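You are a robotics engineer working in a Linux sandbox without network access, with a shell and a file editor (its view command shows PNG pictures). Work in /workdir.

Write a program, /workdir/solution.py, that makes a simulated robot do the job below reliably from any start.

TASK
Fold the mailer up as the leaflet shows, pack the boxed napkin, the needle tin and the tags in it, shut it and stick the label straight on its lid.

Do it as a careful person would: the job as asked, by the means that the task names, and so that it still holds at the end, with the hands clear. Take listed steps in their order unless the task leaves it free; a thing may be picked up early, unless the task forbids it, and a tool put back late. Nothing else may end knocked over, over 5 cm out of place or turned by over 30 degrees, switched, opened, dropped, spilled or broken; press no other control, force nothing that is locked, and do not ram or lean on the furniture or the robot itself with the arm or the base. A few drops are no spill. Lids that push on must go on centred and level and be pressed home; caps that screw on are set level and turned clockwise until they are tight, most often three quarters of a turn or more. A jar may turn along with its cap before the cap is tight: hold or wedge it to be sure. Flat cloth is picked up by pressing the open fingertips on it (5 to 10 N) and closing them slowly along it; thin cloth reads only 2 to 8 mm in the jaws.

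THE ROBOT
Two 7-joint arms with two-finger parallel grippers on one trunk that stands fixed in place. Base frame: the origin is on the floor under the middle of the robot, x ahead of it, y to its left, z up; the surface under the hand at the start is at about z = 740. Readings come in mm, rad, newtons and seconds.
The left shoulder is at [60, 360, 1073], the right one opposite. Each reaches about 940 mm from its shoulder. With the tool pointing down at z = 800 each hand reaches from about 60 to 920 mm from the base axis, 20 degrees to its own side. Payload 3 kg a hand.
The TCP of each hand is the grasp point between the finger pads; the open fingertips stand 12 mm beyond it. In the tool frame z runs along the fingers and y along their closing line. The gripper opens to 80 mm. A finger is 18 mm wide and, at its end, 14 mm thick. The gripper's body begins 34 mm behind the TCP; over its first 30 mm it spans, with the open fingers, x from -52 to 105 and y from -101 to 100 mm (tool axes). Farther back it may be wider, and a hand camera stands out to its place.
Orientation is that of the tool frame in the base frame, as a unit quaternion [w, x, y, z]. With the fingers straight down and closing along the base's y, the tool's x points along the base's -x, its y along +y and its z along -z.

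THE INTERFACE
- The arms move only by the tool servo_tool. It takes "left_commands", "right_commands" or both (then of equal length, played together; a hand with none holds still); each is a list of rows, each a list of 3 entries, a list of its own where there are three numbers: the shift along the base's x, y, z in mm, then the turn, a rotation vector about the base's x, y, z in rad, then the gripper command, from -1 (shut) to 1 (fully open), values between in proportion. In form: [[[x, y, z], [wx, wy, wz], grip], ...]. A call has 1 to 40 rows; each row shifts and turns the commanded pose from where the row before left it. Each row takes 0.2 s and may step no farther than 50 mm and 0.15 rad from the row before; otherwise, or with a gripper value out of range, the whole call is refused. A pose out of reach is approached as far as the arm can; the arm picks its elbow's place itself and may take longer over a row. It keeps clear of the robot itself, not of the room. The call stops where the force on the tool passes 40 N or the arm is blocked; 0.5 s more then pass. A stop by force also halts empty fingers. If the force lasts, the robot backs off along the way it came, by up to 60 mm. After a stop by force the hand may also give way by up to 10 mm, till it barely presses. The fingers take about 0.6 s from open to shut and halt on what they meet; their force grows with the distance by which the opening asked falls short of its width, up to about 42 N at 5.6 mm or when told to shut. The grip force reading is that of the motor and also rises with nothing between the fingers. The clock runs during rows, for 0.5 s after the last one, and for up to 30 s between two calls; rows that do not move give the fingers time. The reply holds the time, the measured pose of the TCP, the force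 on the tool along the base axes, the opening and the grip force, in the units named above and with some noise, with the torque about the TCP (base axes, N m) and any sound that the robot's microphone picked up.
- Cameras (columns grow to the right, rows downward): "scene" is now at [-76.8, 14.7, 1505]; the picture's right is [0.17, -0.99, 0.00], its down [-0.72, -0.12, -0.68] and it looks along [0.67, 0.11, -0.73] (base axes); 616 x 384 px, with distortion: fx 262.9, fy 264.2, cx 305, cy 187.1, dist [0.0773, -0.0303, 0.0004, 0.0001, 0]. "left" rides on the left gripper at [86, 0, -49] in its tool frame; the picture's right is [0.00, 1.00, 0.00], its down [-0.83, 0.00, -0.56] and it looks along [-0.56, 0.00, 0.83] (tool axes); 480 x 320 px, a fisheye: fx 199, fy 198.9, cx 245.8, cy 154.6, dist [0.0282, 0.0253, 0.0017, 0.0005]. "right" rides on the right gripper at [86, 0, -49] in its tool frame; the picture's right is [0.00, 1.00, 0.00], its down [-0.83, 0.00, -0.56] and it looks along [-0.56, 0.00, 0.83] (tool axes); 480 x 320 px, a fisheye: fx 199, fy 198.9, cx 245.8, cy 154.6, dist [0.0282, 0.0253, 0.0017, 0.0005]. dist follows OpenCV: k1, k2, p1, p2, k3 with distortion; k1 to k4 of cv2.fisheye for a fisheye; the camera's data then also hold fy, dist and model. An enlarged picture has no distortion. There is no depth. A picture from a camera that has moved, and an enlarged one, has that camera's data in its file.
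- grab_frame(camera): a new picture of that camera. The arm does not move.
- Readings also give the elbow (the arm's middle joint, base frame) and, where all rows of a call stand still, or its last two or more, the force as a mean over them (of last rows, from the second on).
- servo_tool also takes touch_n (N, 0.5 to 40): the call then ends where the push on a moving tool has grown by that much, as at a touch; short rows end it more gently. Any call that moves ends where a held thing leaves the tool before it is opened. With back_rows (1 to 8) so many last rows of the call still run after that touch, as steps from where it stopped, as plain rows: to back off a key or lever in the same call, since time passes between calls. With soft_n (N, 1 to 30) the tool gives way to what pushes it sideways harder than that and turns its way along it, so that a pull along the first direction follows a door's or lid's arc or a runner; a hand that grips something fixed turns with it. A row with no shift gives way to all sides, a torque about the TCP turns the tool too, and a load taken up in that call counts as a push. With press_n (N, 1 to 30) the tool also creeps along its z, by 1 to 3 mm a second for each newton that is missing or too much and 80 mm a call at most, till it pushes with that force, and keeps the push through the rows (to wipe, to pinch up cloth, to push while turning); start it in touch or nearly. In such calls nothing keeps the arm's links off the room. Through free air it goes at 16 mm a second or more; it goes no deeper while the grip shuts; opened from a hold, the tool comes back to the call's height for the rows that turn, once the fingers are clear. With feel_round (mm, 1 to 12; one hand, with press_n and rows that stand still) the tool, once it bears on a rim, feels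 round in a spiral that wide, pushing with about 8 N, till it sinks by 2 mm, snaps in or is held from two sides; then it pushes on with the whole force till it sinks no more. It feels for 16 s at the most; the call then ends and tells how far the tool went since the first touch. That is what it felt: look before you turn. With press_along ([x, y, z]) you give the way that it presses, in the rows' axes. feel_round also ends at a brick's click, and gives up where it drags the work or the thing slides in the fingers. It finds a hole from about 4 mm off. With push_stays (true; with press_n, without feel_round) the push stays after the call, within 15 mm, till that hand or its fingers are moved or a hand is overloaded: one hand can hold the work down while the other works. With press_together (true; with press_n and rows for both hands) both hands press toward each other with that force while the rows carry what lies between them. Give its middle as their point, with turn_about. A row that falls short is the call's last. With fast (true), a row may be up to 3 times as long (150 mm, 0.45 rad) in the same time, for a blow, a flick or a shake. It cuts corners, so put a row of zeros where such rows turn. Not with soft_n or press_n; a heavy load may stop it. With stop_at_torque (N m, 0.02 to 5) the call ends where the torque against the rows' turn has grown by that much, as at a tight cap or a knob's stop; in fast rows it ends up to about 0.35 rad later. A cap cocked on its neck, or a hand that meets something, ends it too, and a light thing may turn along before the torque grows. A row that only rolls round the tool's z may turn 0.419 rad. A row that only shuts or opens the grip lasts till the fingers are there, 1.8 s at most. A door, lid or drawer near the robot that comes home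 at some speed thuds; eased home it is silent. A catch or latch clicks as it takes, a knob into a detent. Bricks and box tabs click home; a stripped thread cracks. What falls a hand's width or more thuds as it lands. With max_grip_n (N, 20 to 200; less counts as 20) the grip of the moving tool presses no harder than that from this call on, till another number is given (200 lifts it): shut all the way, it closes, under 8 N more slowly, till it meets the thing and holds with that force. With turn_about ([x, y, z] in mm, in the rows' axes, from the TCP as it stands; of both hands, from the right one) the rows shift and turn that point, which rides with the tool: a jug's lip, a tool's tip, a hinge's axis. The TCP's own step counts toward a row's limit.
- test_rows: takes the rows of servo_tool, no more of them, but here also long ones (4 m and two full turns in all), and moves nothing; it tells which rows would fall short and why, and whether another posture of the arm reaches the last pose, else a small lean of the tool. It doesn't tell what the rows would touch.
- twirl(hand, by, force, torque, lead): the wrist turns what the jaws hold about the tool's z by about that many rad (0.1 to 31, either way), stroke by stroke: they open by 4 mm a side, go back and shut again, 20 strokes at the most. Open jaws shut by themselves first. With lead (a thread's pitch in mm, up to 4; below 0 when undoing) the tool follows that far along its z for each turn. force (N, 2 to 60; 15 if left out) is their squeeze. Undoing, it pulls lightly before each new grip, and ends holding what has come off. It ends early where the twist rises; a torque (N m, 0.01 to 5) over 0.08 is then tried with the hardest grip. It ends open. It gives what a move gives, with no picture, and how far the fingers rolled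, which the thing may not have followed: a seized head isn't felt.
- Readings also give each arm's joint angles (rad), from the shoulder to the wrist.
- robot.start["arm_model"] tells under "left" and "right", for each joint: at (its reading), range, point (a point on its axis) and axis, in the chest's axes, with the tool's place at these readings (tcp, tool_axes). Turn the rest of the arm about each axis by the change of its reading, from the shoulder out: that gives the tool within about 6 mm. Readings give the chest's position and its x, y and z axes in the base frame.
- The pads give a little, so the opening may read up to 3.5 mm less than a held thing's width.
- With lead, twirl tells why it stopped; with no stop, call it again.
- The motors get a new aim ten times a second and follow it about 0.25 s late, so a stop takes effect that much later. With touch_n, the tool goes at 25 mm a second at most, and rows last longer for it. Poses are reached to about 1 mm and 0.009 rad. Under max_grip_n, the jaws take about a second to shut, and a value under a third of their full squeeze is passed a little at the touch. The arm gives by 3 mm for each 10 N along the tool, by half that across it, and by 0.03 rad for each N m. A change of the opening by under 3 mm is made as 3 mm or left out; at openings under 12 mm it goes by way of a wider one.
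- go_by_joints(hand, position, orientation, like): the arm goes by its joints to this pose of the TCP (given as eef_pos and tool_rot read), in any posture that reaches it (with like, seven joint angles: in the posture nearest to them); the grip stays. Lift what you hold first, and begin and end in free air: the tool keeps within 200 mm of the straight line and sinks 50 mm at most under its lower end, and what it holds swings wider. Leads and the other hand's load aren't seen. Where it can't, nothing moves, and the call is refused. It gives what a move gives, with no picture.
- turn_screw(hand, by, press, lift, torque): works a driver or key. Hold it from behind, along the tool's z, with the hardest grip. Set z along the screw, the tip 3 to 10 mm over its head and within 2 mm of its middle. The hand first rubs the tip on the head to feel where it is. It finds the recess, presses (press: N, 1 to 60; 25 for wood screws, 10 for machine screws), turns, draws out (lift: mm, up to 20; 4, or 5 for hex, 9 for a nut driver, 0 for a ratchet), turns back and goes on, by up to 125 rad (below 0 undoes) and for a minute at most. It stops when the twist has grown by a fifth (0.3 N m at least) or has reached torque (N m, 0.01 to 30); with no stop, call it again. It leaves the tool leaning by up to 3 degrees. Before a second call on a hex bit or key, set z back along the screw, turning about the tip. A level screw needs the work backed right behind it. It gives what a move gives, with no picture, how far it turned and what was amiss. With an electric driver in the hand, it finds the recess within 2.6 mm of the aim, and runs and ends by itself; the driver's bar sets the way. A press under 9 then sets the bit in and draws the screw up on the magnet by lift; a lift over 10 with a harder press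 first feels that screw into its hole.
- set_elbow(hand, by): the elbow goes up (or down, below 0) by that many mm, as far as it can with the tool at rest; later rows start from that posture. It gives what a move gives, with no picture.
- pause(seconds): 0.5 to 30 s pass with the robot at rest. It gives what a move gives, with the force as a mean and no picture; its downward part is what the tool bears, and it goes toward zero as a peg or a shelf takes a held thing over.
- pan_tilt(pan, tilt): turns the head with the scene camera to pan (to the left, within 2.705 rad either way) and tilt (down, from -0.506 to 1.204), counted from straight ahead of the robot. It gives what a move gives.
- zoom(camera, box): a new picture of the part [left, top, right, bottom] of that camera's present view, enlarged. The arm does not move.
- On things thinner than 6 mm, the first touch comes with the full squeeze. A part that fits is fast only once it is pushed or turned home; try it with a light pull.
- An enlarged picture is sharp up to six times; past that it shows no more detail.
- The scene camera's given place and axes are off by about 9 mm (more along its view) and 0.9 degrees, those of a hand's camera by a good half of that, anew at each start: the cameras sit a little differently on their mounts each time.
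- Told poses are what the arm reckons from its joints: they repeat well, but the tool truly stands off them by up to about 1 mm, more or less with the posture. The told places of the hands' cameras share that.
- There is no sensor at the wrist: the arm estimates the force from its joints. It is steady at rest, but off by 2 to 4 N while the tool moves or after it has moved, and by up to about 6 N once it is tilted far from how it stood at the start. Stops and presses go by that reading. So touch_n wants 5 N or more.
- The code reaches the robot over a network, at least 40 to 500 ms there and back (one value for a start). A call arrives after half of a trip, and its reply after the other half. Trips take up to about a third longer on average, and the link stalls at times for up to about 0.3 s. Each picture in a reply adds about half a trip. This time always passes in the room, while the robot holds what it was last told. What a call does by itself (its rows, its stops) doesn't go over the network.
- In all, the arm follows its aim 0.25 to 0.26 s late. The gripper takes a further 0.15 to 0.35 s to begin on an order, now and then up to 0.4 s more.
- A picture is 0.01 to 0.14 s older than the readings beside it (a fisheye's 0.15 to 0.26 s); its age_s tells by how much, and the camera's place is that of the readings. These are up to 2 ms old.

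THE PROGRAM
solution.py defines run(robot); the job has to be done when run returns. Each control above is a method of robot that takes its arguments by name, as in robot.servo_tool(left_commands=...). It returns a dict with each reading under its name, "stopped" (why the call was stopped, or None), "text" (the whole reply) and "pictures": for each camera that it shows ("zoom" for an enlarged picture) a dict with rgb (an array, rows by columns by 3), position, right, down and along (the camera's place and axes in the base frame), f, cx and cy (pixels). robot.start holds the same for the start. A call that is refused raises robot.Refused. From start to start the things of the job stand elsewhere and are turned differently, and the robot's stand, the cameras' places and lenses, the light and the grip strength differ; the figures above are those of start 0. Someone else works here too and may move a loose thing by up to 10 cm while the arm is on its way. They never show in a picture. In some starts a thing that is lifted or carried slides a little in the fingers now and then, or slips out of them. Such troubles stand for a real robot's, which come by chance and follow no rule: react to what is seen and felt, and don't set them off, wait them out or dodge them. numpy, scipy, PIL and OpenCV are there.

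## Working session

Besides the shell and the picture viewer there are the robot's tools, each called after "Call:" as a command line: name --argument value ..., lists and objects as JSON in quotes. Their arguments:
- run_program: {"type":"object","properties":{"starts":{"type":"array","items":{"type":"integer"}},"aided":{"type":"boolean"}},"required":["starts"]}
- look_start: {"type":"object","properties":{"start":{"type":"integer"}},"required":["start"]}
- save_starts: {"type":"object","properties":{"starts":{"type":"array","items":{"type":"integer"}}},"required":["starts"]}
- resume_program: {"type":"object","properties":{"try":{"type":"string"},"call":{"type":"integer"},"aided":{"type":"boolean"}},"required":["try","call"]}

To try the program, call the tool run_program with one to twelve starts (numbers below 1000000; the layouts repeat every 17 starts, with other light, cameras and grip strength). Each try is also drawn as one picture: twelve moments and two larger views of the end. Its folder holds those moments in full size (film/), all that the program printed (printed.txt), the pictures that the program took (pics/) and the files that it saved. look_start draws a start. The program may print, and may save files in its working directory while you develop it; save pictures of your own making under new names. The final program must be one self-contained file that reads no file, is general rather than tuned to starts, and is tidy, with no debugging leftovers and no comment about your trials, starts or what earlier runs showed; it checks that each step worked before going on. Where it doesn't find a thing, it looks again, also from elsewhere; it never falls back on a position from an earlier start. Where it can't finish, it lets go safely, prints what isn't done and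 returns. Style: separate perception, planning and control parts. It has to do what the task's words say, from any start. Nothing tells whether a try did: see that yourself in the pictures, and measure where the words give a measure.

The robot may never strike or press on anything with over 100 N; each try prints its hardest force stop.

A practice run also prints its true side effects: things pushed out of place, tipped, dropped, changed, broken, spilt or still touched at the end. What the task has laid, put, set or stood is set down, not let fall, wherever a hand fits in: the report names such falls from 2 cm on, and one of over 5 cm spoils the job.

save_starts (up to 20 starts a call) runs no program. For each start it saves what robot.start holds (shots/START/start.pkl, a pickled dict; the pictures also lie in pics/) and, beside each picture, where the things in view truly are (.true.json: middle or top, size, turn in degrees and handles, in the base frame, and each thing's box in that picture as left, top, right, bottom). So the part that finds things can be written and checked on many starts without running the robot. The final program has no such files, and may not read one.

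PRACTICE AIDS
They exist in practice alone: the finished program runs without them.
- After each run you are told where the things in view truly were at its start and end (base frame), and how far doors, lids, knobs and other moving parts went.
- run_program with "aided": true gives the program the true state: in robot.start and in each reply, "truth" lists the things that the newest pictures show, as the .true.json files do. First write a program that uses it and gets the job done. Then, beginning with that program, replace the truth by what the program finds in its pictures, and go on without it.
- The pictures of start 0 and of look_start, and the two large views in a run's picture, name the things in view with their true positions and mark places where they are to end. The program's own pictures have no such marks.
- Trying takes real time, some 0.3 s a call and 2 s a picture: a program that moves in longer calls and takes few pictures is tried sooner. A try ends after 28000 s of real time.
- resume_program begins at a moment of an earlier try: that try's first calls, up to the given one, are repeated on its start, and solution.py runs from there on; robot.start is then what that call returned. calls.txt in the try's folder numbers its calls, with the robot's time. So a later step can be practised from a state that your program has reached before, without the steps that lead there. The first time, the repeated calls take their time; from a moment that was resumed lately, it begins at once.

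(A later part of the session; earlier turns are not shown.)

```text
truly, at the end (base frame, mm): mailer middle [361.0, 519.0, 957.0], turned -111.0 degrees; boxed napkin middle [611.0, -216.0, 754.0], turned -8.0 degrees; needle tin middle [550.0, -287.0, 754.0], turned -15.0 degrees; tags middle [646.0, -304.0, 754.0], turned -5.0 degrees; label middle [627.0, -122.0, 821.0], turned -9.0 degrees; mailer left wall top middle [433.0, 555.0, 1034.0], turned to 45.6 degrees (shut 90.0, open 0.0); mailer left outer wall middle [410.0, 575.0, 1017.0], turned to 87.0 degrees (shut 90.0, open 0.0); mailer left inner wall middle [412.0, 547.0, 1012.0], turned to 94.5 degrees (shut 90.0, open 0.0); mailer left front ear middle [387.0, 565.0, 1038.0], turned to 89.6 degrees (shut 90.0, open 0.0); mailer front wall middle [344.0, 493.0, 1013.0], turned to 82.3 degrees (shut 90.0, open 0.0); mailer back wall middle [421.0, 510.0, 933.0], turned to 80.3 degrees (shut 90.0, open 0.0); mailer left lid wing middle [519.0, 552.0, 957.0], turned to 90.2 degrees (shut 90.0, open 0.0); mailer lid middle [478.0, 502.0, 909.0], turned to -83.3 degrees (shut 90.0, open 0.0); mailer right back ear middle [380.0, 435.0, 909.0], turned to 88.7 degrees (shut 90.0, open 0.0); mailer right front ear middle [331.0, 421.0, 955.0], turned to 74.7 degrees (shut 90.0, open 0.0); mailer tuck flap middle [537.0, 499.0, 876.0], turned to 66.4 degrees (shut 90.0, open 0.0)
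truly, parts that move: mailer right back ear turns from 90 (shut) to 0 (open) degrees: 0 at the start, -14.4 to 151.6 on the way, 88.7 at the end; mailer right outer wall turns from 90 (shut) to 0 (open) degrees: -0 at the start, -0.5 to 3 on the way, 2.4 at the end; mailer back wall turns from 90 (shut) to 0 (open) degrees: -0 at the start, -0.4 to 148.8 on the way, 80.3 at the end; mailer right wall top turns from 90 (shut) to 0 (open) degrees: -0 at the start, -1 to 16.1 on the way, 2.4 at the end; mailer right front ear turns from 90 (shut) to 0 (open) degrees: -0 at the start, -48.9 to 157.8 on the way, 74.7 at the end; mailer right inner wall turns from 90 (shut) to 0 (open) degrees: -0 at the start, -0 to 154.6 on the way, 87.8 at the end; mailer right lid wing turns from 90 (shut) to 0 (open) degrees: 0 at the start, 0 to 172 on the way, 90.2 at the end; mailer front wall turns from 90 (shut) to 0 (open) degrees: 0 at the start, -0.1 to 153 on the way, 82.3 at the end
Trying to lock the left wall: a move was stopped: stopped in row 8 (left hand): the held thing left the tool; the commanded pose is now the measured one.
Trying to lock the left wall: a pose was out of reach.
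Trying to lock the left wall: the mailer cannot be made out.
Trying to lock the left wall: the mailer cannot be made out.
Not done: lock the left wall; lock the right wall; tip the lid's wings in; set the box ready; pack the boxed napkin; pack the needle tin; pack the tags; shut the lid; lay the label on the lid; press the label on.

start 84: the program ran to its end; ended at 1400 s after 792 calls; force stops 1, the hardest at 40 N; side effects: none; picture: runs/117_start84/film.png
truly, at the start (base frame, mm): mailer middle [473.0, 327.0, 741.0], turned -77.0 degrees; boxed napkin middle [489.0, -129.0, 754.0], turned -113.0 degrees; mailer inside top [477.0, 328.0, 743.0], turned -77.0 degrees; needle tin middle [437.0, -51.0, 754.0], turned -120.0 degrees; tags middle [396.0, -138.0, 754.0], turned -111.0 degrees; label middle [575.0, -170.0, 821.0], turned -115.0 degrees; mailer right back ear middle [578.0, 241.0, 741.0], turned to 0.0 degrees (shut 90.0, open 0.0); mailer back wall middle [555.0, 346.0, 741.0], turned to -0.0 degrees (shut 90.0, open 0.0); mailer right outer wall middle [500.0, 209.0, 741.0], turned to -0.0 degrees (shut 90.0, open 0.0); mailer right wall top middle [508.0, 174.0, 741.0], turned to -0.0 degrees (shut 90.0, open 0.0); mailer right front ear middle [417.0, 204.0, 741.0], turned to -0.0 degrees (shut 90.0, open 0.0); mailer front wall middle [392.0, 308.0, 741.0], turned to 0.0 degrees (shut 90.0, open 0.0); mailer right lid wing middle [658.0, 266.0, 741.0], turned to 0.0 degrees (shut 90.0, open 0.0); mailer lid middle [635.0, 364.0, 741.0], turned to -0.0 degrees (shut 90.0, open 0.0); mailer right inner wall middle [516.0, 140.0, 741.0], turned to -0.0 degrees (shut 90.0, open 0.0); label feeder middle [616.0, -189.0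, 783.0], turned -115.0 degrees
truly, at the end (base frame, mm): mailer middle [466.0, 217.0, 741.0], turned -90.0 degrees; label middle [468.0, 196.0, 806.0], turned -90.0 degrees; label feeder middle [616.0, -189.0, 783.0], turned -115.0 degrees; mailer left wall top middle [466.0, 302.0, 806.0], turned to 90.5 degrees (shut 90.0, open 0.0); order board middle [529.0, -148.0, 743.0], turned -115.0 degrees; mailer left outer wall middle [466.0, 306.0, 774.0], turned to 89.6 degrees (shut 90.0, open 0.0); mailer left inner wall middle [466.0, 299.0, 775.0], turned to 88.9 degrees (shut 90.0, open 0.0); mailer lid middle [466.0, 217.0, 804.0], turned to 91.5 degrees (shut 90.0, open 0.0); mailer front wall middle [414.0, 217.0, 774.0], turned to 89.2 degrees (shut 90.0, open 0.0); mailer tuck flap middle [417.0, 217.0, 773.0], turned to 88.1 degrees (shut 90.0, open 0.0); mailer back wall middle [517.0, 217.0, 774.0], turned to 91.2 degrees (shut 90.0, open 0.0)
truly, parts that move: mailer right back ear turns from 90 (shut) to 0 (open) degrees: 0 at the start, -17 to 150.5 on the way, 89.5 at the end; mailer back wall turns from 90 (shut) to 0 (open) degrees: -0 at the start, -0.1 to 149.6 on the way, 91.2 at the end; mailer right outer wall turns from 90 (shut) to 0 (open) degrees: -0 at the start, -0.5 to 90.5 on the way, 89.6 at the end; mailer right wall top turns from 90 (shut) to 0 (open) degrees: -0 at the start, -1.6 to 91.8 on the way, 88.8 at the end; mailer right front ear turns from 90 (shut) to 0 (open) degrees: -0 at the start, -62.3 to 156.9 on the way, 89.5 at the end; mailer front wall turns from 90 (shut) to 0 (open) degrees: 0 at the start, 0 to 157.2 on the way, 89.2 at the end; mailer right lid wing turns from 90 (shut) to 0 (open) degrees: 0 at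 the start, 0 to 172 on the way, 98 at the end; mailer lid turns from 90 (shut) to 0 (open) degrees: -0 at the start, -140 to 91.5 on the way, 91.5 at the end
The job is done.

start 85: the program ran to its end; ended at 1376 s after 809 calls; force stops 1, the hardest at 40 N; side effects: none; picture: runs/117_start85/film.png
truly, at the start (base frame, mm): mailer middle [513.0, 305.0, 741.0], turned -132.0 degrees; boxed napkin middle [731.0, -139.0, 754.0], turned 103.0 degrees; mailer inside top [516.0, 302.0, 743.0], turned -132.0 degrees; needle tin middle [819.0, -171.0, 754.0], turned 96.0 degrees; tags middle [801.0, -77.0, 754.0], turned 105.0 degrees; label middle [637.0, -156.0, 821.0], turned 101.0 degrees; label feeder middle [593.0, -165.0, 783.0], turned 101.0 degrees; mailer right back ear middle [503.0, 169.0, 741.0], turned to 0.0 degrees (shut 90.0, open 0.0); mailer back wall middle [576.0, 248.0, 741.0], turned to -0.0 degrees (shut 90.0, open 0.0); mailer right outer wall middle [433.0, 215.0, 741.0], turned to -0.0 degrees (shut 90.0, open 0.0); mailer right wall top middle [409.0, 188.0, 741.0], turned to -0.0 degrees (shut 90.0, open 0.0); mailer right lid wing middle [570.0, 118.0, 741.0], turned to 0.0 degrees (shut 90.0, open 0.0); mailer lid middle [637.0, 193.0, 741.0], turned to -0.0 degrees (shut 90.0, open 0.0); mailer right front ear middle [380.0, 280.0, 741.0], turned to -0.0 degrees (shut 90.0, open 0.0); mailer right inner wall middle [385.0, 162.0, 741.0], turned to -0.0 degrees (shut 90.0, open 0.0); mailer front wall middle [451.0, 360.0, 741.0], turned to 0.0 degrees (shut 90.0, open 0.0)
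truly, at the end (base frame, mm): mailer middle [538.0, 203.0, 741.0], turned -60.0 degrees; label middle [548.0, 183.0, 806.0], turned -62.0 degrees; label feeder middle [592.0, -165.0, 783.0], turned 101.0 degrees; mailer left wall top middle [496.0, 277.0, 806.0], turned to 90.5 degrees (shut 90.0, open 0.0); mailer left outer wall middle [495.0, 280.0, 774.0], turned to 89.6 degrees (shut 90.0, open 0.0); mailer left inner wall middle [498.0, 274.0, 775.0], turned to 88.9 degrees (shut 90.0, open 0.0); mailer left lid wing middle [504.0, 267.0, 781.0], turned to 99.6 degrees (shut 90.0, open 0.0); mailer left front ear middle [471.0, 263.0, 773.0], turned to 89.5 degrees (shut 90.0, open 0.0); order board middle [687.0, -147.0, 743.0], turned 101.0 degrees; mailer lid middle [539.0, 203.0, 804.0], turned to 91.5 degrees (shut 90.0, open 0.0)
truly, parts that move: mailer right back ear turns from 90 (shut) to 0 (open) degrees: 0 at the start, -23.1 to 153.9 on the way, 89.5 at the end; mailer back wall turns from 90 (shut) to 0 (open) degrees: -0 at the start, -0.1 to 152 on the way, 91.2 at the end; mailer right outer wall turns from 90 (shut) to 0 (open) degrees: -0 at the start, -0.5 to 90.5 on the way, 89.6 at the end; mailer right wall top turns from 90 (shut) to 0 (open) degrees: -0 at the start, -0.5 to 90.8 on the way, 86.7 at the end; mailer right lid wing turns from 90 (shut) to 0 (open) degrees: 0 at the start, 0 to 172 on the way, 92.8 at the end; mailer lid turns from 90 (shut) to 0 (open) degrees: -0 at the start, -140 to 91.5 on the way, 91.5 at the end; mailer right front ear turns from 90 (shut) to 0 (open) degrees: -0 at the start, -47.7 to 162.4 on the way, 89.6 at the end; mailer right inner wall turns from 90 (shut) to 0 (open) degrees: -0 at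 the start, -26.4 to 154.6 on the way, 92.6 at the end
The job is done.

start 86: the program ran to its end; ended at 1582 s after 797 calls; force stops 2, the hardest at 40 N; side effects: none; picture: runs/117_start86/film.png
truly, at the start (base frame, mm): mailer middle [528.0, 368.0, 741.0], turned -149.0 degrees; boxed napkin middle [515.0, -180.0, 754.0], turned -52.0 degrees; mailer inside top [530.0, 364.0, 743.0], turned -149.0 degrees; needle tin middle [422.0, -188.0, 754.0], turned -59.0 degrees; tags middle [478.0, -266.0, 754.0], turned -50.0 degrees; label middle [592.0, -124.0, 821.0], turned -54.0 degrees; label feeder middle [629.0, -98.0, 783.0], turned -54.0 degrees; mailer back wall middle [571.0, 295.0, 741.0], turned to -0.0 degrees (shut 90.0, open 0.0); mailer lid middle [614.0, 225.0, 741.0], turned to -0.0 degrees (shut 90.0, open 0.0); mailer left lid wing middle [700.0, 278.0, 741.0], turned to 0.0 degrees (shut 90.0, open 0.0); mailer left back ear middle [663.0, 353.0, 741.0], turned to 0.0 degrees (shut 90.0, open 0.0); mailer right lid wing middle [528.0, 173.0, 741.0], turned to 0.0 degrees (shut 90.0, open 0.0); mailer tuck flap middle [655.0, 158.0, 741.0], turned to -0.0 degrees (shut 90.0, open 0.0); mailer right back ear middle [479.0, 241.0, 741.0], turned to 0.0 degrees (shut 90.0, open 0.0); mailer left outer wall middle [631.0, 430.0, 741.0], turned to -0.0 degrees (shut 90.0, open 0.0); order board middle [551.0, -154.0, 743.0], turned -54.0 degrees
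truly, at the end (base frame, mm): label middle [497.0, 202.0, 806.0], turned -88.0 degrees; mailer left wall top middle [495.0, 304.0, 807.0], turned to 88.7 degrees (shut 90.0, open 0.0); order board middle [551.0, -154.0, 743.0], turned -54.0 degrees; mailer left outer wall middle [495.0, 308.0, 774.0], turned to 89.6 degrees (shut 90.0, open 0.0); mailer left inner wall middle [495.0, 300.0, 775.0], turned to 90.7 degrees (shut 90.0, open 0.0); label feeder middle [629.0, -98.0, 783.0], turned -54.0 degrees; mailer lid middle [497.0, 219.0, 804.0], turned to 91.5 degrees (shut 90.0, open 0.0); mailer front wall middle [445.0, 218.0, 774.0], turned to 89.2 degrees (shut 90.0, open 0.0); mailer tuck flap middle [448.0, 218.0, 773.0], turned to 88.1 degrees (shut 90.0, open 0.0); mailer back wall middle [547.0, 220.0, 774.0], turned to 91.2 degrees (shut 90.0, open 0.0)
truly, parts that move: mailer back wall turns from 90 (shut) to 0 (open) degrees: -0 at the start, -0.4 to 149.6 on the way, 91.2 at the end; mailer lid turns from 90 (shut) to 0 (open) degrees: -0 at the start, -140 to 91.5 on the way, 91.5 at the end; mailer left lid wing turns from 90 (shut) to 0 (open) degrees: 0 at the start, 0 to 172 on the way, 98.5 at the end; mailer left back ear turns from 90 (shut) to 0 (open) degrees: 0 at the start, -33.7 to 153.6 on the way, 89.5 at the end; mailer right lid wing turns from 90 (shut) to 0 (open) degrees: 0 at the start, 0 to 172 on the way, 94.6 at the end; mailer tuck flap turns from 90 (shut) to 0 (open) degrees: -0 at the start, -0 to 115.2 on the way, 88.1 at the end; mailer right back ear turns from 90 (shut) to 0 (open) degrees: 0 at the start, -16.8 to 154.2 on the way, 89.5 at the end; mailer left outer wall turns from 90 (shut) to 0 (open) degrees: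 -0 at the start, -2.8 to 90.5 on the way, 89.6 at the end
The job is done.

start 87: the program ran to its end; ended at 1572 s after 826 calls; force stops 1, the hardest at 40 N; side effects: none; picture: runs/117_start87/film.png
truly, at the start (base frame, mm): mailer middle [549.0, 282.0, 741.0], turned -97.0 degrees; boxed napkin middle [702.0, -109.0, 754.0], turned 179.0 degrees; mailer inside top [553.0, 282.0, 743.0], turned -97.0 degrees; needle tin middle [754.0, -31.0, 754.0], turned 172.0 degrees; tags middle [658.0, -27.0, 754.0], turned -179.0 degrees; label middle [698.0, -204.0, 821.0], turned 177.0 degrees; mailer front wall middle [466.0, 292.0, 741.0], turned to 0.0 degrees (shut 90.0, open 0.0); mailer right front ear middle [455.0, 185.0, 741.0], turned to -0.0 degrees (shut 90.0, open 0.0); label feeder middle [696.0, -250.0, 783.0], turned 177.0 degrees; mailer right outer wall middle [535.0, 162.0, 741.0], turned to -0.0 degrees (shut 90.0, open 0.0); mailer left front ear middle [480.0, 399.0, 741.0], turned to -0.0 degrees (shut 90.0, open 0.0); mailer right wall top middle [531.0, 127.0, 741.0], turned to -0.0 degrees (shut 90.0, open 0.0); mailer left outer wall middle [564.0, 403.0, 741.0], turned to -0.0 degrees (shut 90.0, open 0.0); order board middle [700.0, -154.0, 743.0], turned 177.0 degrees; mailer back wall middle [633.0, 272.0, 741.0], turned to -0.0 degrees (shut 90.0, open 0.0); mailer right inner wall middle [527.0, 92.0, 741.0], turned to -0.0 degrees (shut 90.0, open 0.0)
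truly, at the end (base frame, mm): mailer middle [531.0, 209.0, 741.0], turned -88.0 degrees; label middle [532.0, 192.0, 806.0], turned -88.0 degrees; label feeder middle [696.0, -250.0, 783.0], turned 177.0 degrees; mailer left wall top middle [528.0, 295.0, 807.0], turned to 84.6 degrees (shut 90.0, open 0.0); mailer left outer wall middle [528.0, 298.0, 774.0], turned to 89.6 degrees (shut 90.0, open 0.0); mailer left inner wall middle [528.0, 291.0, 776.0], turned to 94.8 degrees (shut 90.0, open 0.0); order board middle [700.0, -154.0, 743.0], turned 177.0 degrees; mailer lid middle [531.0, 209.0, 804.0], turned to 91.5 degrees (shut 90.0, open 0.0); mailer front wall middle [479.0, 208.0, 774.0], turned to 89.2 degrees (shut 90.0, open 0.0); mailer tuck flap middle [482.0, 208.0, 773.0], turned to 88.1 degrees (shut 90.0, open 0.0)
truly, parts that move: mailer front wall turns from 90 (shut) to 0 (open) degrees: 0 at the start, 0 to 146.8 on the way, 89.2 at the end; mailer right front ear turns from 90 (shut) to 0 (open) degrees: -0 at the start, -25.1 to 155.4 on the way, 89.4 at the end; mailer right outer wall turns from 90 (shut) to 0 (open) degrees: -0 at the start, -0.3 to 90.5 on the way, 89.6 at the end; mailer left front ear turns from 90 (shut) to 0 (open) degrees: -0 at the start, -25.1 to 163.3 on the way, 89.5 at the end; mailer right wall top turns from 90 (shut) to 0 (open) degrees: -0 at the start, -1 to 93.4 on the way, 90.8 at the end; mailer left outer wall turns from 90 (shut) to 0 (open) degrees: -0 at the start, -4.1 to 90.5 on the way, 89.6 at the end; mailer back wall turns from 90 (shut) to 0 (open) degrees: -0 at the start, -0.1 to 153.8 on the way, 91.1 at the end; mailer right inner wall turns from 90 (shut) to 0 (open) degrees: -0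 at the start, -26.1 to 154.5 on the way, 88.6 at the end
Trying to raise the front and back walls: the mailer has slid from under the hands.
The job is done.

start 88: the program ran to its end; ended at 1419 s after 784 calls; force stops 0; side effects: none; picture: runs/117_start88/film.png
truly, at the start (base frame, mm): mailer middle [654.0, 202.0, 741.0], turned -67.0 degrees; boxed napkin middle [703.0, -327.0, 754.0], turned 69.0 degrees; mailer inside top [658.0, 203.0, 743.0], turned -67.0 degrees; needle tin middle [758.0, -403.0, 754.0], turned 62.0 degrees; tags middle [796.0, -314.0, 754.0], turned 71.0 degrees; label middle [616.0, -290.0, 821.0], turned 67.0 degrees; label feeder middle [574.0, -272.0, 783.0], turned 67.0 degrees; order board middle [662.0, -309.0, 743.0], turned 67.0 degrees; mailer front wall middle [577.0, 169.0, 741.0], turned to 0.0 degrees (shut 90.0, open 0.0); mailer left front ear middle [536.0, 268.0, 741.0], turned to -0.0 degrees (shut 90.0, open 0.0); mailer left outer wall middle [607.0, 313.0, 741.0], turned to -0.0 degrees (shut 90.0, open 0.0); mailer right front ear middle [621.0, 71.0, 741.0], turned to -0.0 degrees (shut 90.0, open 0.0); mailer left wall top middle [593.0, 346.0, 741.0], turned to -0.0 degrees (shut 90.0, open 0.0); mailer right outer wall middle [702.0, 91.0, 741.0], turned to -0.0 degrees (shut 90.0, open 0.0); mailer back wall middle [732.0, 235.0, 741.0], turned to -0.0 degrees (shut 90.0, open 0.0); mailer left inner wall middle [579.0, 378.0, 741.0], turned to -0.0 degrees (shut 90.0, open 0.0)
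truly, at the end (base frame, mm): mailer middle [544.0, 200.0, 741.0], turned -69.0 degrees; label middle [549.0, 179.0, 806.0], turned -70.0 degrees; label feeder middle [574.0, -272.0, 783.0], turned 67.0 degrees; order board middle [662.0, -309.0, 743.0], turned 67.0 degrees; mailer left wall top middle [513.0, 280.0, 807.0], turned to 90.1 degrees (shut 90.0, open 0.0); mailer left outer wall middle [512.0, 283.0, 774.0], turned to 89.6 degrees (shut 90.0, open 0.0); mailer left inner wall middle [514.0, 276.0, 775.0], turned to 89.3 degrees (shut 90.0, open 0.0); mailer lid middle [544.0, 200.0, 804.0], turned to 91.5 degrees (shut 90.0, open 0.0)
truly, parts that move: mailer front wall turns from 90 (shut) to 0 (open) degrees: 0 at the start, -0.2 to 153.5 on the way, 89.2 at the end; mailer left front ear turns from 90 (shut) to 0 (open) degrees: -0 at the start, -50.8 to 156.3 on the way, 89.5 at the end; mailer left outer wall turns from 90 (shut) to 0 (open) degrees: -0 at the start, -2.8 to 90.4 on the way, 89.6 at the end; mailer right front ear turns from 90 (shut) to 0 (open) degrees: -0 at the start, -50.8 to 153.8 on the way, 89.4 at the end; mailer left wall top turns from 90 (shut) to 0 (open) degrees: -0 at the start, -0.3 to 92.9 on the way, 90.1 at the end; mailer right outer wall turns from 90 (shut) to 0 (open) degrees: -0 at the start, -1.3 to 90.5 on the way, 89.6 at the end; mailer back wall turns from 90 (shut) to 0 (open) degrees: -0 at the start, -0.2 to 151 on the way, 91.2 at the end; mailer left inner wall turns from 90 (shut) to 0 (open) degrees: -0 at the start, -27.2 to 154.4 on the way, 89.3 at the end
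The job is done.

start 89: the program ran to its end; ended at 1387 s after 794 calls; force stops 2, the hardest at 40 N; side effects: none; picture: runs/117_start89/film.png
truly, at the start (base frame, mm): mailer middle [470.0, 223.0, 741.0], turned -41.0 degrees; boxed napkin middle [598.0, -157.0, 754.0], turned 114.0 degrees; mailer inside top [473.0, 226.0, 743.0], turned -41.0 degrees; needle tin middle [690.0, -171.0, 754.0], turned 107.0 degrees; tags middle [654.0, -82.0, 754.0], turned 116.0 degrees; label middle [509.0, -193.0, 821.0], turned 112.0 degrees; mailer right outer wall middle [562.0, 144.0, 741.0], turned to -0.0 degrees (shut 90.0, open 0.0); mailer right front ear middle [498.0, 90.0, 741.0], turned to -0.0 degrees (shut 90.0, open 0.0); mailer right wall top middle [589.0, 121.0, 741.0], turned to -0.0 degrees (shut 90.0, open 0.0); mailer right back ear middle [606.0, 216.0, 741.0], turned to 0.0 degrees (shut 90.0, open 0.0); mailer front wall middle [416.0, 159.0, 741.0], turned to 0.0 degrees (shut 90.0, open 0.0); mailer back wall middle [525.0, 287.0, 741.0], turned to -0.0 degrees (shut 90.0, open 0.0); mailer right inner wall middle [616.0, 98.0, 741.0], turned to -0.0 degrees (shut 90.0, open 0.0); label feeder middle [467.0, -210.0, 783.0], turned 112.0 degrees; order board middle [556.0, -174.0, 743.0], turned 112.0 degrees; mailer right lid wing middle [655.0, 284.0, 741.0], turned to 0.0 degrees (shut 90.0, open 0.0)
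truly, at the end (base frame, mm): label middle [470.0, 183.0, 806.0], turned -88.0 degrees; label feeder middle [467.0, -210.0, 783.0], turned 112.0 degrees; order board middle [556.0, -174.0, 743.0], turned 112.0 degrees; mailer left wall top middle [469.0, 286.0, 807.0], turned to 80.2 degrees (shut 90.0, open 0.0); mailer left outer wall middle [469.0, 290.0, 774.0], turned to 89.7 degrees (shut 90.0, open 0.0); mailer left inner wall middle [469.0, 282.0, 776.0], turned to 99.1 degrees (shut 90.0, open 0.0); mailer lid middle [471.0, 201.0, 804.0], turned to 91.5 degrees (shut 90.0, open 0.0); teal stitched napkin middle [686.0, 752.0, 741.0], its own corners [[818.0, 631.0, 741.0], [809.0, 875.0, 742.0], [562.0, 868.0, 741.0], [571.0, 625.0, 743.0]], 100% lying open; mailer front wall middle [419.0, 200.0, 774.0], turned to 89.2 degrees (shut 90.0, open 0.0); mailer tuck flap middle [422.0, 200.0, 773.0], turned to 88.1 degrees (shut 90.0, open 0.0)
truly, parts that move: mailer right outer wall turns from 90 (shut) to 0 (open) degrees: -0 at the start, -0.4 to 90.5 on the way, 89.7 at the end; mailer right front ear turns from 90 (shut) to 0 (open) degrees: -0 at the start, -59.4 to 164.5 on the way, 89.6 at the end; mailer right wall top turns from 90 (shut) to 0 (open) degrees: -0 at the start, -1.3 to 84 on the way, 80.5 at the end; mailer right back ear turns from 90 (shut) to 0 (open) degrees: 0 at the start, -14.8 to 149.3 on the way, 89.5 at the end; mailer front wall turns from 90 (shut) to 0 (open) degrees: 0 at the start, 0 to 156.3 on the way, 89.2 at the end; mailer back wall turns from 90 (shut) to 0 (open) degrees: -0 at the start, -0.1 to 148.8 on the way, 91.2 at the end; mailer right inner wall turns from 90 (shut) to 0 (open) degrees: -0 at the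 start, -26.1 to 154.6 on the way, 98.8 at the end; mailer right lid wing turns from 90 (shut) to 0 (open) degrees: 0 at the start, 0 to 172 on the way, 92.9 at the end
The job is done.

start 90: the program ran to its end; ended at 1605 s after 800 calls; force stops 2, the hardest at 40 N; side effects: none; picture: runs/117_start90/film.png
truly, at the start (base frame, mm): mailer middle [540.0, 274.0, 741.0], turned -115.0 degrees; boxed napkin middle [523.0, -201.0, 754.0], turned -139.0 degrees; mailer inside top [544.0, 272.0, 743.0], turned -115.0 degrees; needle tin middle [509.0, -109.0, 754.0], turned -146.0 degrees; tags middle [435.0, -169.0, 754.0], turned -137.0 degrees; label middle [583.0, -275.0, 821.0], turned -141.0 degrees; label feeder middle [612.0, -310.0, 783.0], turned -141.0 degrees; order board middle [551.0, -236.0, 743.0], turned -141.0 degrees; mailer right outer wall middle [489.0, 164.0, 741.0], turned to -0.0 degrees (shut 90.0, open 0.0); mailer right front ear middle [420.0, 211.0, 741.0], turned to -0.0 degrees (shut 90.0, open 0.0); mailer front wall middle [464.0, 309.0, 741.0], turned to 0.0 degrees (shut 90.0, open 0.0); mailer right wall top middle [473.0, 132.0, 741.0], turned to -0.0 degrees (shut 90.0, open 0.0); mailer right back ear middle [569.0, 141.0, 741.0], turned to 0.0 degrees (shut 90.0, open 0.0); mailer back wall middle [616.0, 238.0, 741.0], turned to -0.0 degrees (shut 90.0, open 0.0); mailer right inner wall middle [458.0, 100.0, 741.0], turned to -0.0 degrees (shut 90.0, open 0.0); mailer left front ear middle [511.0, 406.0, 741.0], turned to -0.0 degrees (shut 90.0, open 0.0)
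truly, at the end (base frame, mm): mailer middle [500.0, 202.0, 741.0], turned -90.0 degrees; label middle [499.0, 180.0, 806.0], turned -91.0 degrees; label feeder middle [612.0, -310.0, 783.0], turned -141.0 degrees; order board middle [551.0, -236.0, 743.0], turned -141.0 degrees; mailer left wall top middle [500.0, 288.0, 807.0], turned to 89.0 degrees (shut 90.0, open 0.0); mailer left outer wall middle [500.0, 291.0, 774.0], turned to 89.6 degrees (shut 90.0, open 0.0); mailer left inner wall middle [500.0, 284.0, 775.0], turned to 90.4 degrees (shut 90.0, open 0.0); mailer lid middle [500.0, 202.0, 804.0], turned to 91.5 degrees (shut 90.0, open 0.0); mailer front wall middle [448.0, 202.0, 774.0], turned to 89.2 degrees (shut 90.0, open 0.0); mailer tuck flap middle [451.0, 202.0, 773.0], turned to 88.1 degrees (shut 90.0, open 0.0)
truly, parts that move: mailer right outer wall turns from 90 (shut) to 0 (open) degrees: -0 at the start, -0.6 to 90.5 on the way, 89.6 at the end; mailer right front ear turns from 90 (shut) to 0 (open) degrees: -0 at the start, -61.4 to 165.4 on the way, 89.8 at the end; mailer front wall turns from 90 (shut) to 0 (open) degrees: 0 at the start, 0 to 156.8 on the way, 89.2 at the end; mailer right wall top turns from 90 (shut) to 0 (open) degrees: -0 at the start, -0.3 to 91.8 on the way, 88.2 at the end; mailer right back ear turns from 90 (shut) to 0 (open) degrees: 0 at the start, -22.5 to 156 on the way, 89.5 at the end; mailer back wall turns from 90 (shut) to 0 (open) degrees: -0 at the start, -0.1 to 151.9 on the way, 91.2 at the end; mailer right inner wall turns from 90 (shut) to 0 (open) degrees: -0 at the start, -26.1 to 154.6 on the way, 91.2 at the end; mailer left front ear turns from 90 (shut) to 0 (open) degrees: -0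 at the start, -61.4 to 161.5 on the way, 89.5 at the end
The job is done.

start 91: the program ran to its end; ended at 1547 s after 799 calls; force stops 1, the hardest at 40 N; side effects: none; picture: runs/117_start91/film.png
truly, at the start (base frame, mm): mailer middle [561.0, 249.0, 741.0], turned -45.0 degrees; boxed napkin middle [593.0, -126.0, 754.0], turned -173.0 degrees; mailer inside top [564.0, 252.0, 743.0], turned -45.0 degrees; needle tin middle [634.0, -42.0, 754.0], turned -180.0 degrees; tags middle [538.0, -51.0, 754.0], turned -171.0 degrees; label middle [602.0, -221.0, 821.0], turned -175.0 degrees; mailer front wall middle [502.0, 190.0, 741.0], turned to 0.0 degrees (shut 90.0, open 0.0); mailer left front ear middle [427.0, 267.0, 741.0], turned to -0.0 degrees (shut 90.0, open 0.0); mailer left outer wall middle [476.0, 335.0, 741.0], turned to -0.0 degrees (shut 90.0, open 0.0); mailer left wall top middle [450.0, 360.0, 741.0], turned to -0.0 degrees (shut 90.0, open 0.0); mailer back wall middle [621.0, 308.0, 741.0], turned to -0.0 degrees (shut 90.0, open 0.0); mailer left back ear middle [544.0, 383.0, 741.0], turned to 0.0 degrees (shut 90.0, open 0.0); mailer left inner wall middle [426.0, 385.0, 741.0], turned to -0.0 degrees (shut 90.0, open 0.0); mailer right front ear middle [578.0, 114.0, 741.0], turned to -0.0 degrees (shut 90.0, open 0.0); mailer right outer wall middle [646.0, 163.0, 741.0], turned to -0.0 degrees (shut 90.0, open 0.0); label feeder middle [607.0, -267.0, 783.0], turned -175.0 degrees
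truly, at the end (base frame, mm): mailer middle [528.0, 209.0, 741.0], turned -88.0 degrees; label middle [531.0, 190.0, 806.0], turned -89.0 degrees; label feeder middle [607.0, -267.0, 783.0], turned -175.0 degrees; mailer left wall top middle [526.0, 294.0, 806.0], turned to 90.8 degrees (shut 90.0, open 0.0); order board middle [598.0, -171.0, 743.0], turned -175.0 degrees; mailer left outer wall middle [526.0, 298.0, 774.0], turned to 89.6 degrees (shut 90.0, open 0.0); mailer left inner wall middle [526.0, 290.0, 775.0], turned to 88.6 degrees (shut 90.0, open 0.0); mailer lid middle [529.0, 209.0, 804.0], turned to 91.5 degrees (shut 90.0, open 0.0); mailer front wall middle [476.0, 208.0, 774.0], turned to 89.2 degrees (shut 90.0, open 0.0); mailer tuck flap middle [479.0, 208.0, 773.0], turned to 88.1 degrees (shut 90.0, open 0.0)
truly, parts that move: mailer front wall turns from 90 (shut) to 0 (open) degrees: 0 at the start, 0 to 154.6 on the way, 89.2 at the end; mailer left front ear turns from 90 (shut) to 0 (open) degrees: -0 at the start, -54.5 to 162.9 on the way, 89.5 at the end; mailer left outer wall turns from 90 (shut) to 0 (open) degrees: -0 at the start, -1.7 to 90.5 on the way, 89.6 at the end; mailer left wall top turns from 90 (shut) to 0 (open) degrees: -0 at the start, -0.3 to 94.1 on the way, 90.8 at the end; mailer back wall turns from 90 (shut) to 0 (open) degrees: -0 at the start, -0.1 to 147.5 on the way, 91.2 at the end; mailer left back ear turns from 90 (shut) to 0 (open) degrees: 0 at the start, -27.2 to 150.9 on the way, 89.5 at the end; mailer left inner wall turns from 90 (shut) to 0 (open) degrees: -0 at the start, -28.9 to 154.4 on the way, 88.6 at the end; mailer right front ear turns from 90 (shut) to 0 (open) degrees: -0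 at the start, -54.5 to 162.6 on the way, 89.6 at the end
The job is done.
```

```bash
cd /workdir; cmp solution.py sol_v2.py && echo same; ls runs | tail -20; ls runs/117_start83; tail -40 runs/117_start83/calls.txt; cat runs/117_start83/printed.txt | tail -30
```

```text
same
111_start77
111_start78
111_start79
112_start69
113_start69
114_start69
115_start69
116_start69
117_start80
117_start81
117_start82
117_start83
117_start84
117_start85
117_start86
117_start87
117_start88
117_start89
117_start90
117_start91
calls.txt
film
film.png
pics
printed.txt
solution.py
510 891.5 s servo_tool
511 892.5 s servo_tool
512 893.5 s servo_tool
513 894.7 s servo_tool
514 896.3 s servo_tool
515 897.7 s servo_tool
516 899.1 s servo_tool
517 900.9 s servo_tool
518 902.6 s servo_tool
519 903.8 s servo_tool
520 905.0 s servo_tool
521 906.2 s servo_tool
522 907.2 s servo_tool
523 910.8 s pause
524 912.8 s servo_tool
525 915.0 s servo_tool
526 916.2 s servo_tool
527 917.0 s servo_tool
528 918.6 s servo_tool
529 919.8 s servo_tool
530 921.2 s servo_tool
531 922.4 s servo_tool
532 924.9 s servo_tool
533 926.7 s servo_tool
534 929.4 s go_by_joints
535 931.4 s go_by_joints
536 931.5 s zoom
537 934.4 s go_by_joints
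538 935.2 s servo_tool
539 936.2 s pause
540 936.3 s grab_frame
541 938.2 s servo_tool
542 940.4 s go_by_joints
543 940.5 s zoom
544 942.6 s go_by_joints
545 943.4 s servo_tool
546 944.5 s pause
547 944.6 s grab_frame
548 946.4 s servo_tool
549 949.2 s go_by_joints
Trying to lock the left wall: a move was stopped: stopped in row 8 (left hand): the held thing left the tool; the commanded pose is now the measured one.
Trying to lock the left wall: a pose was out of reach.
Trying to lock the left wall: the mailer cannot be made out.
Trying to lock the left wall: the mailer cannot be made out.
Not done: lock the left wall; lock the right wall; tip the lid's wings in; set the box ready; pack the boxed napkin; pack the needle tin; pack the tags; shut the lid; lay the label on the lid; press the label on.
```

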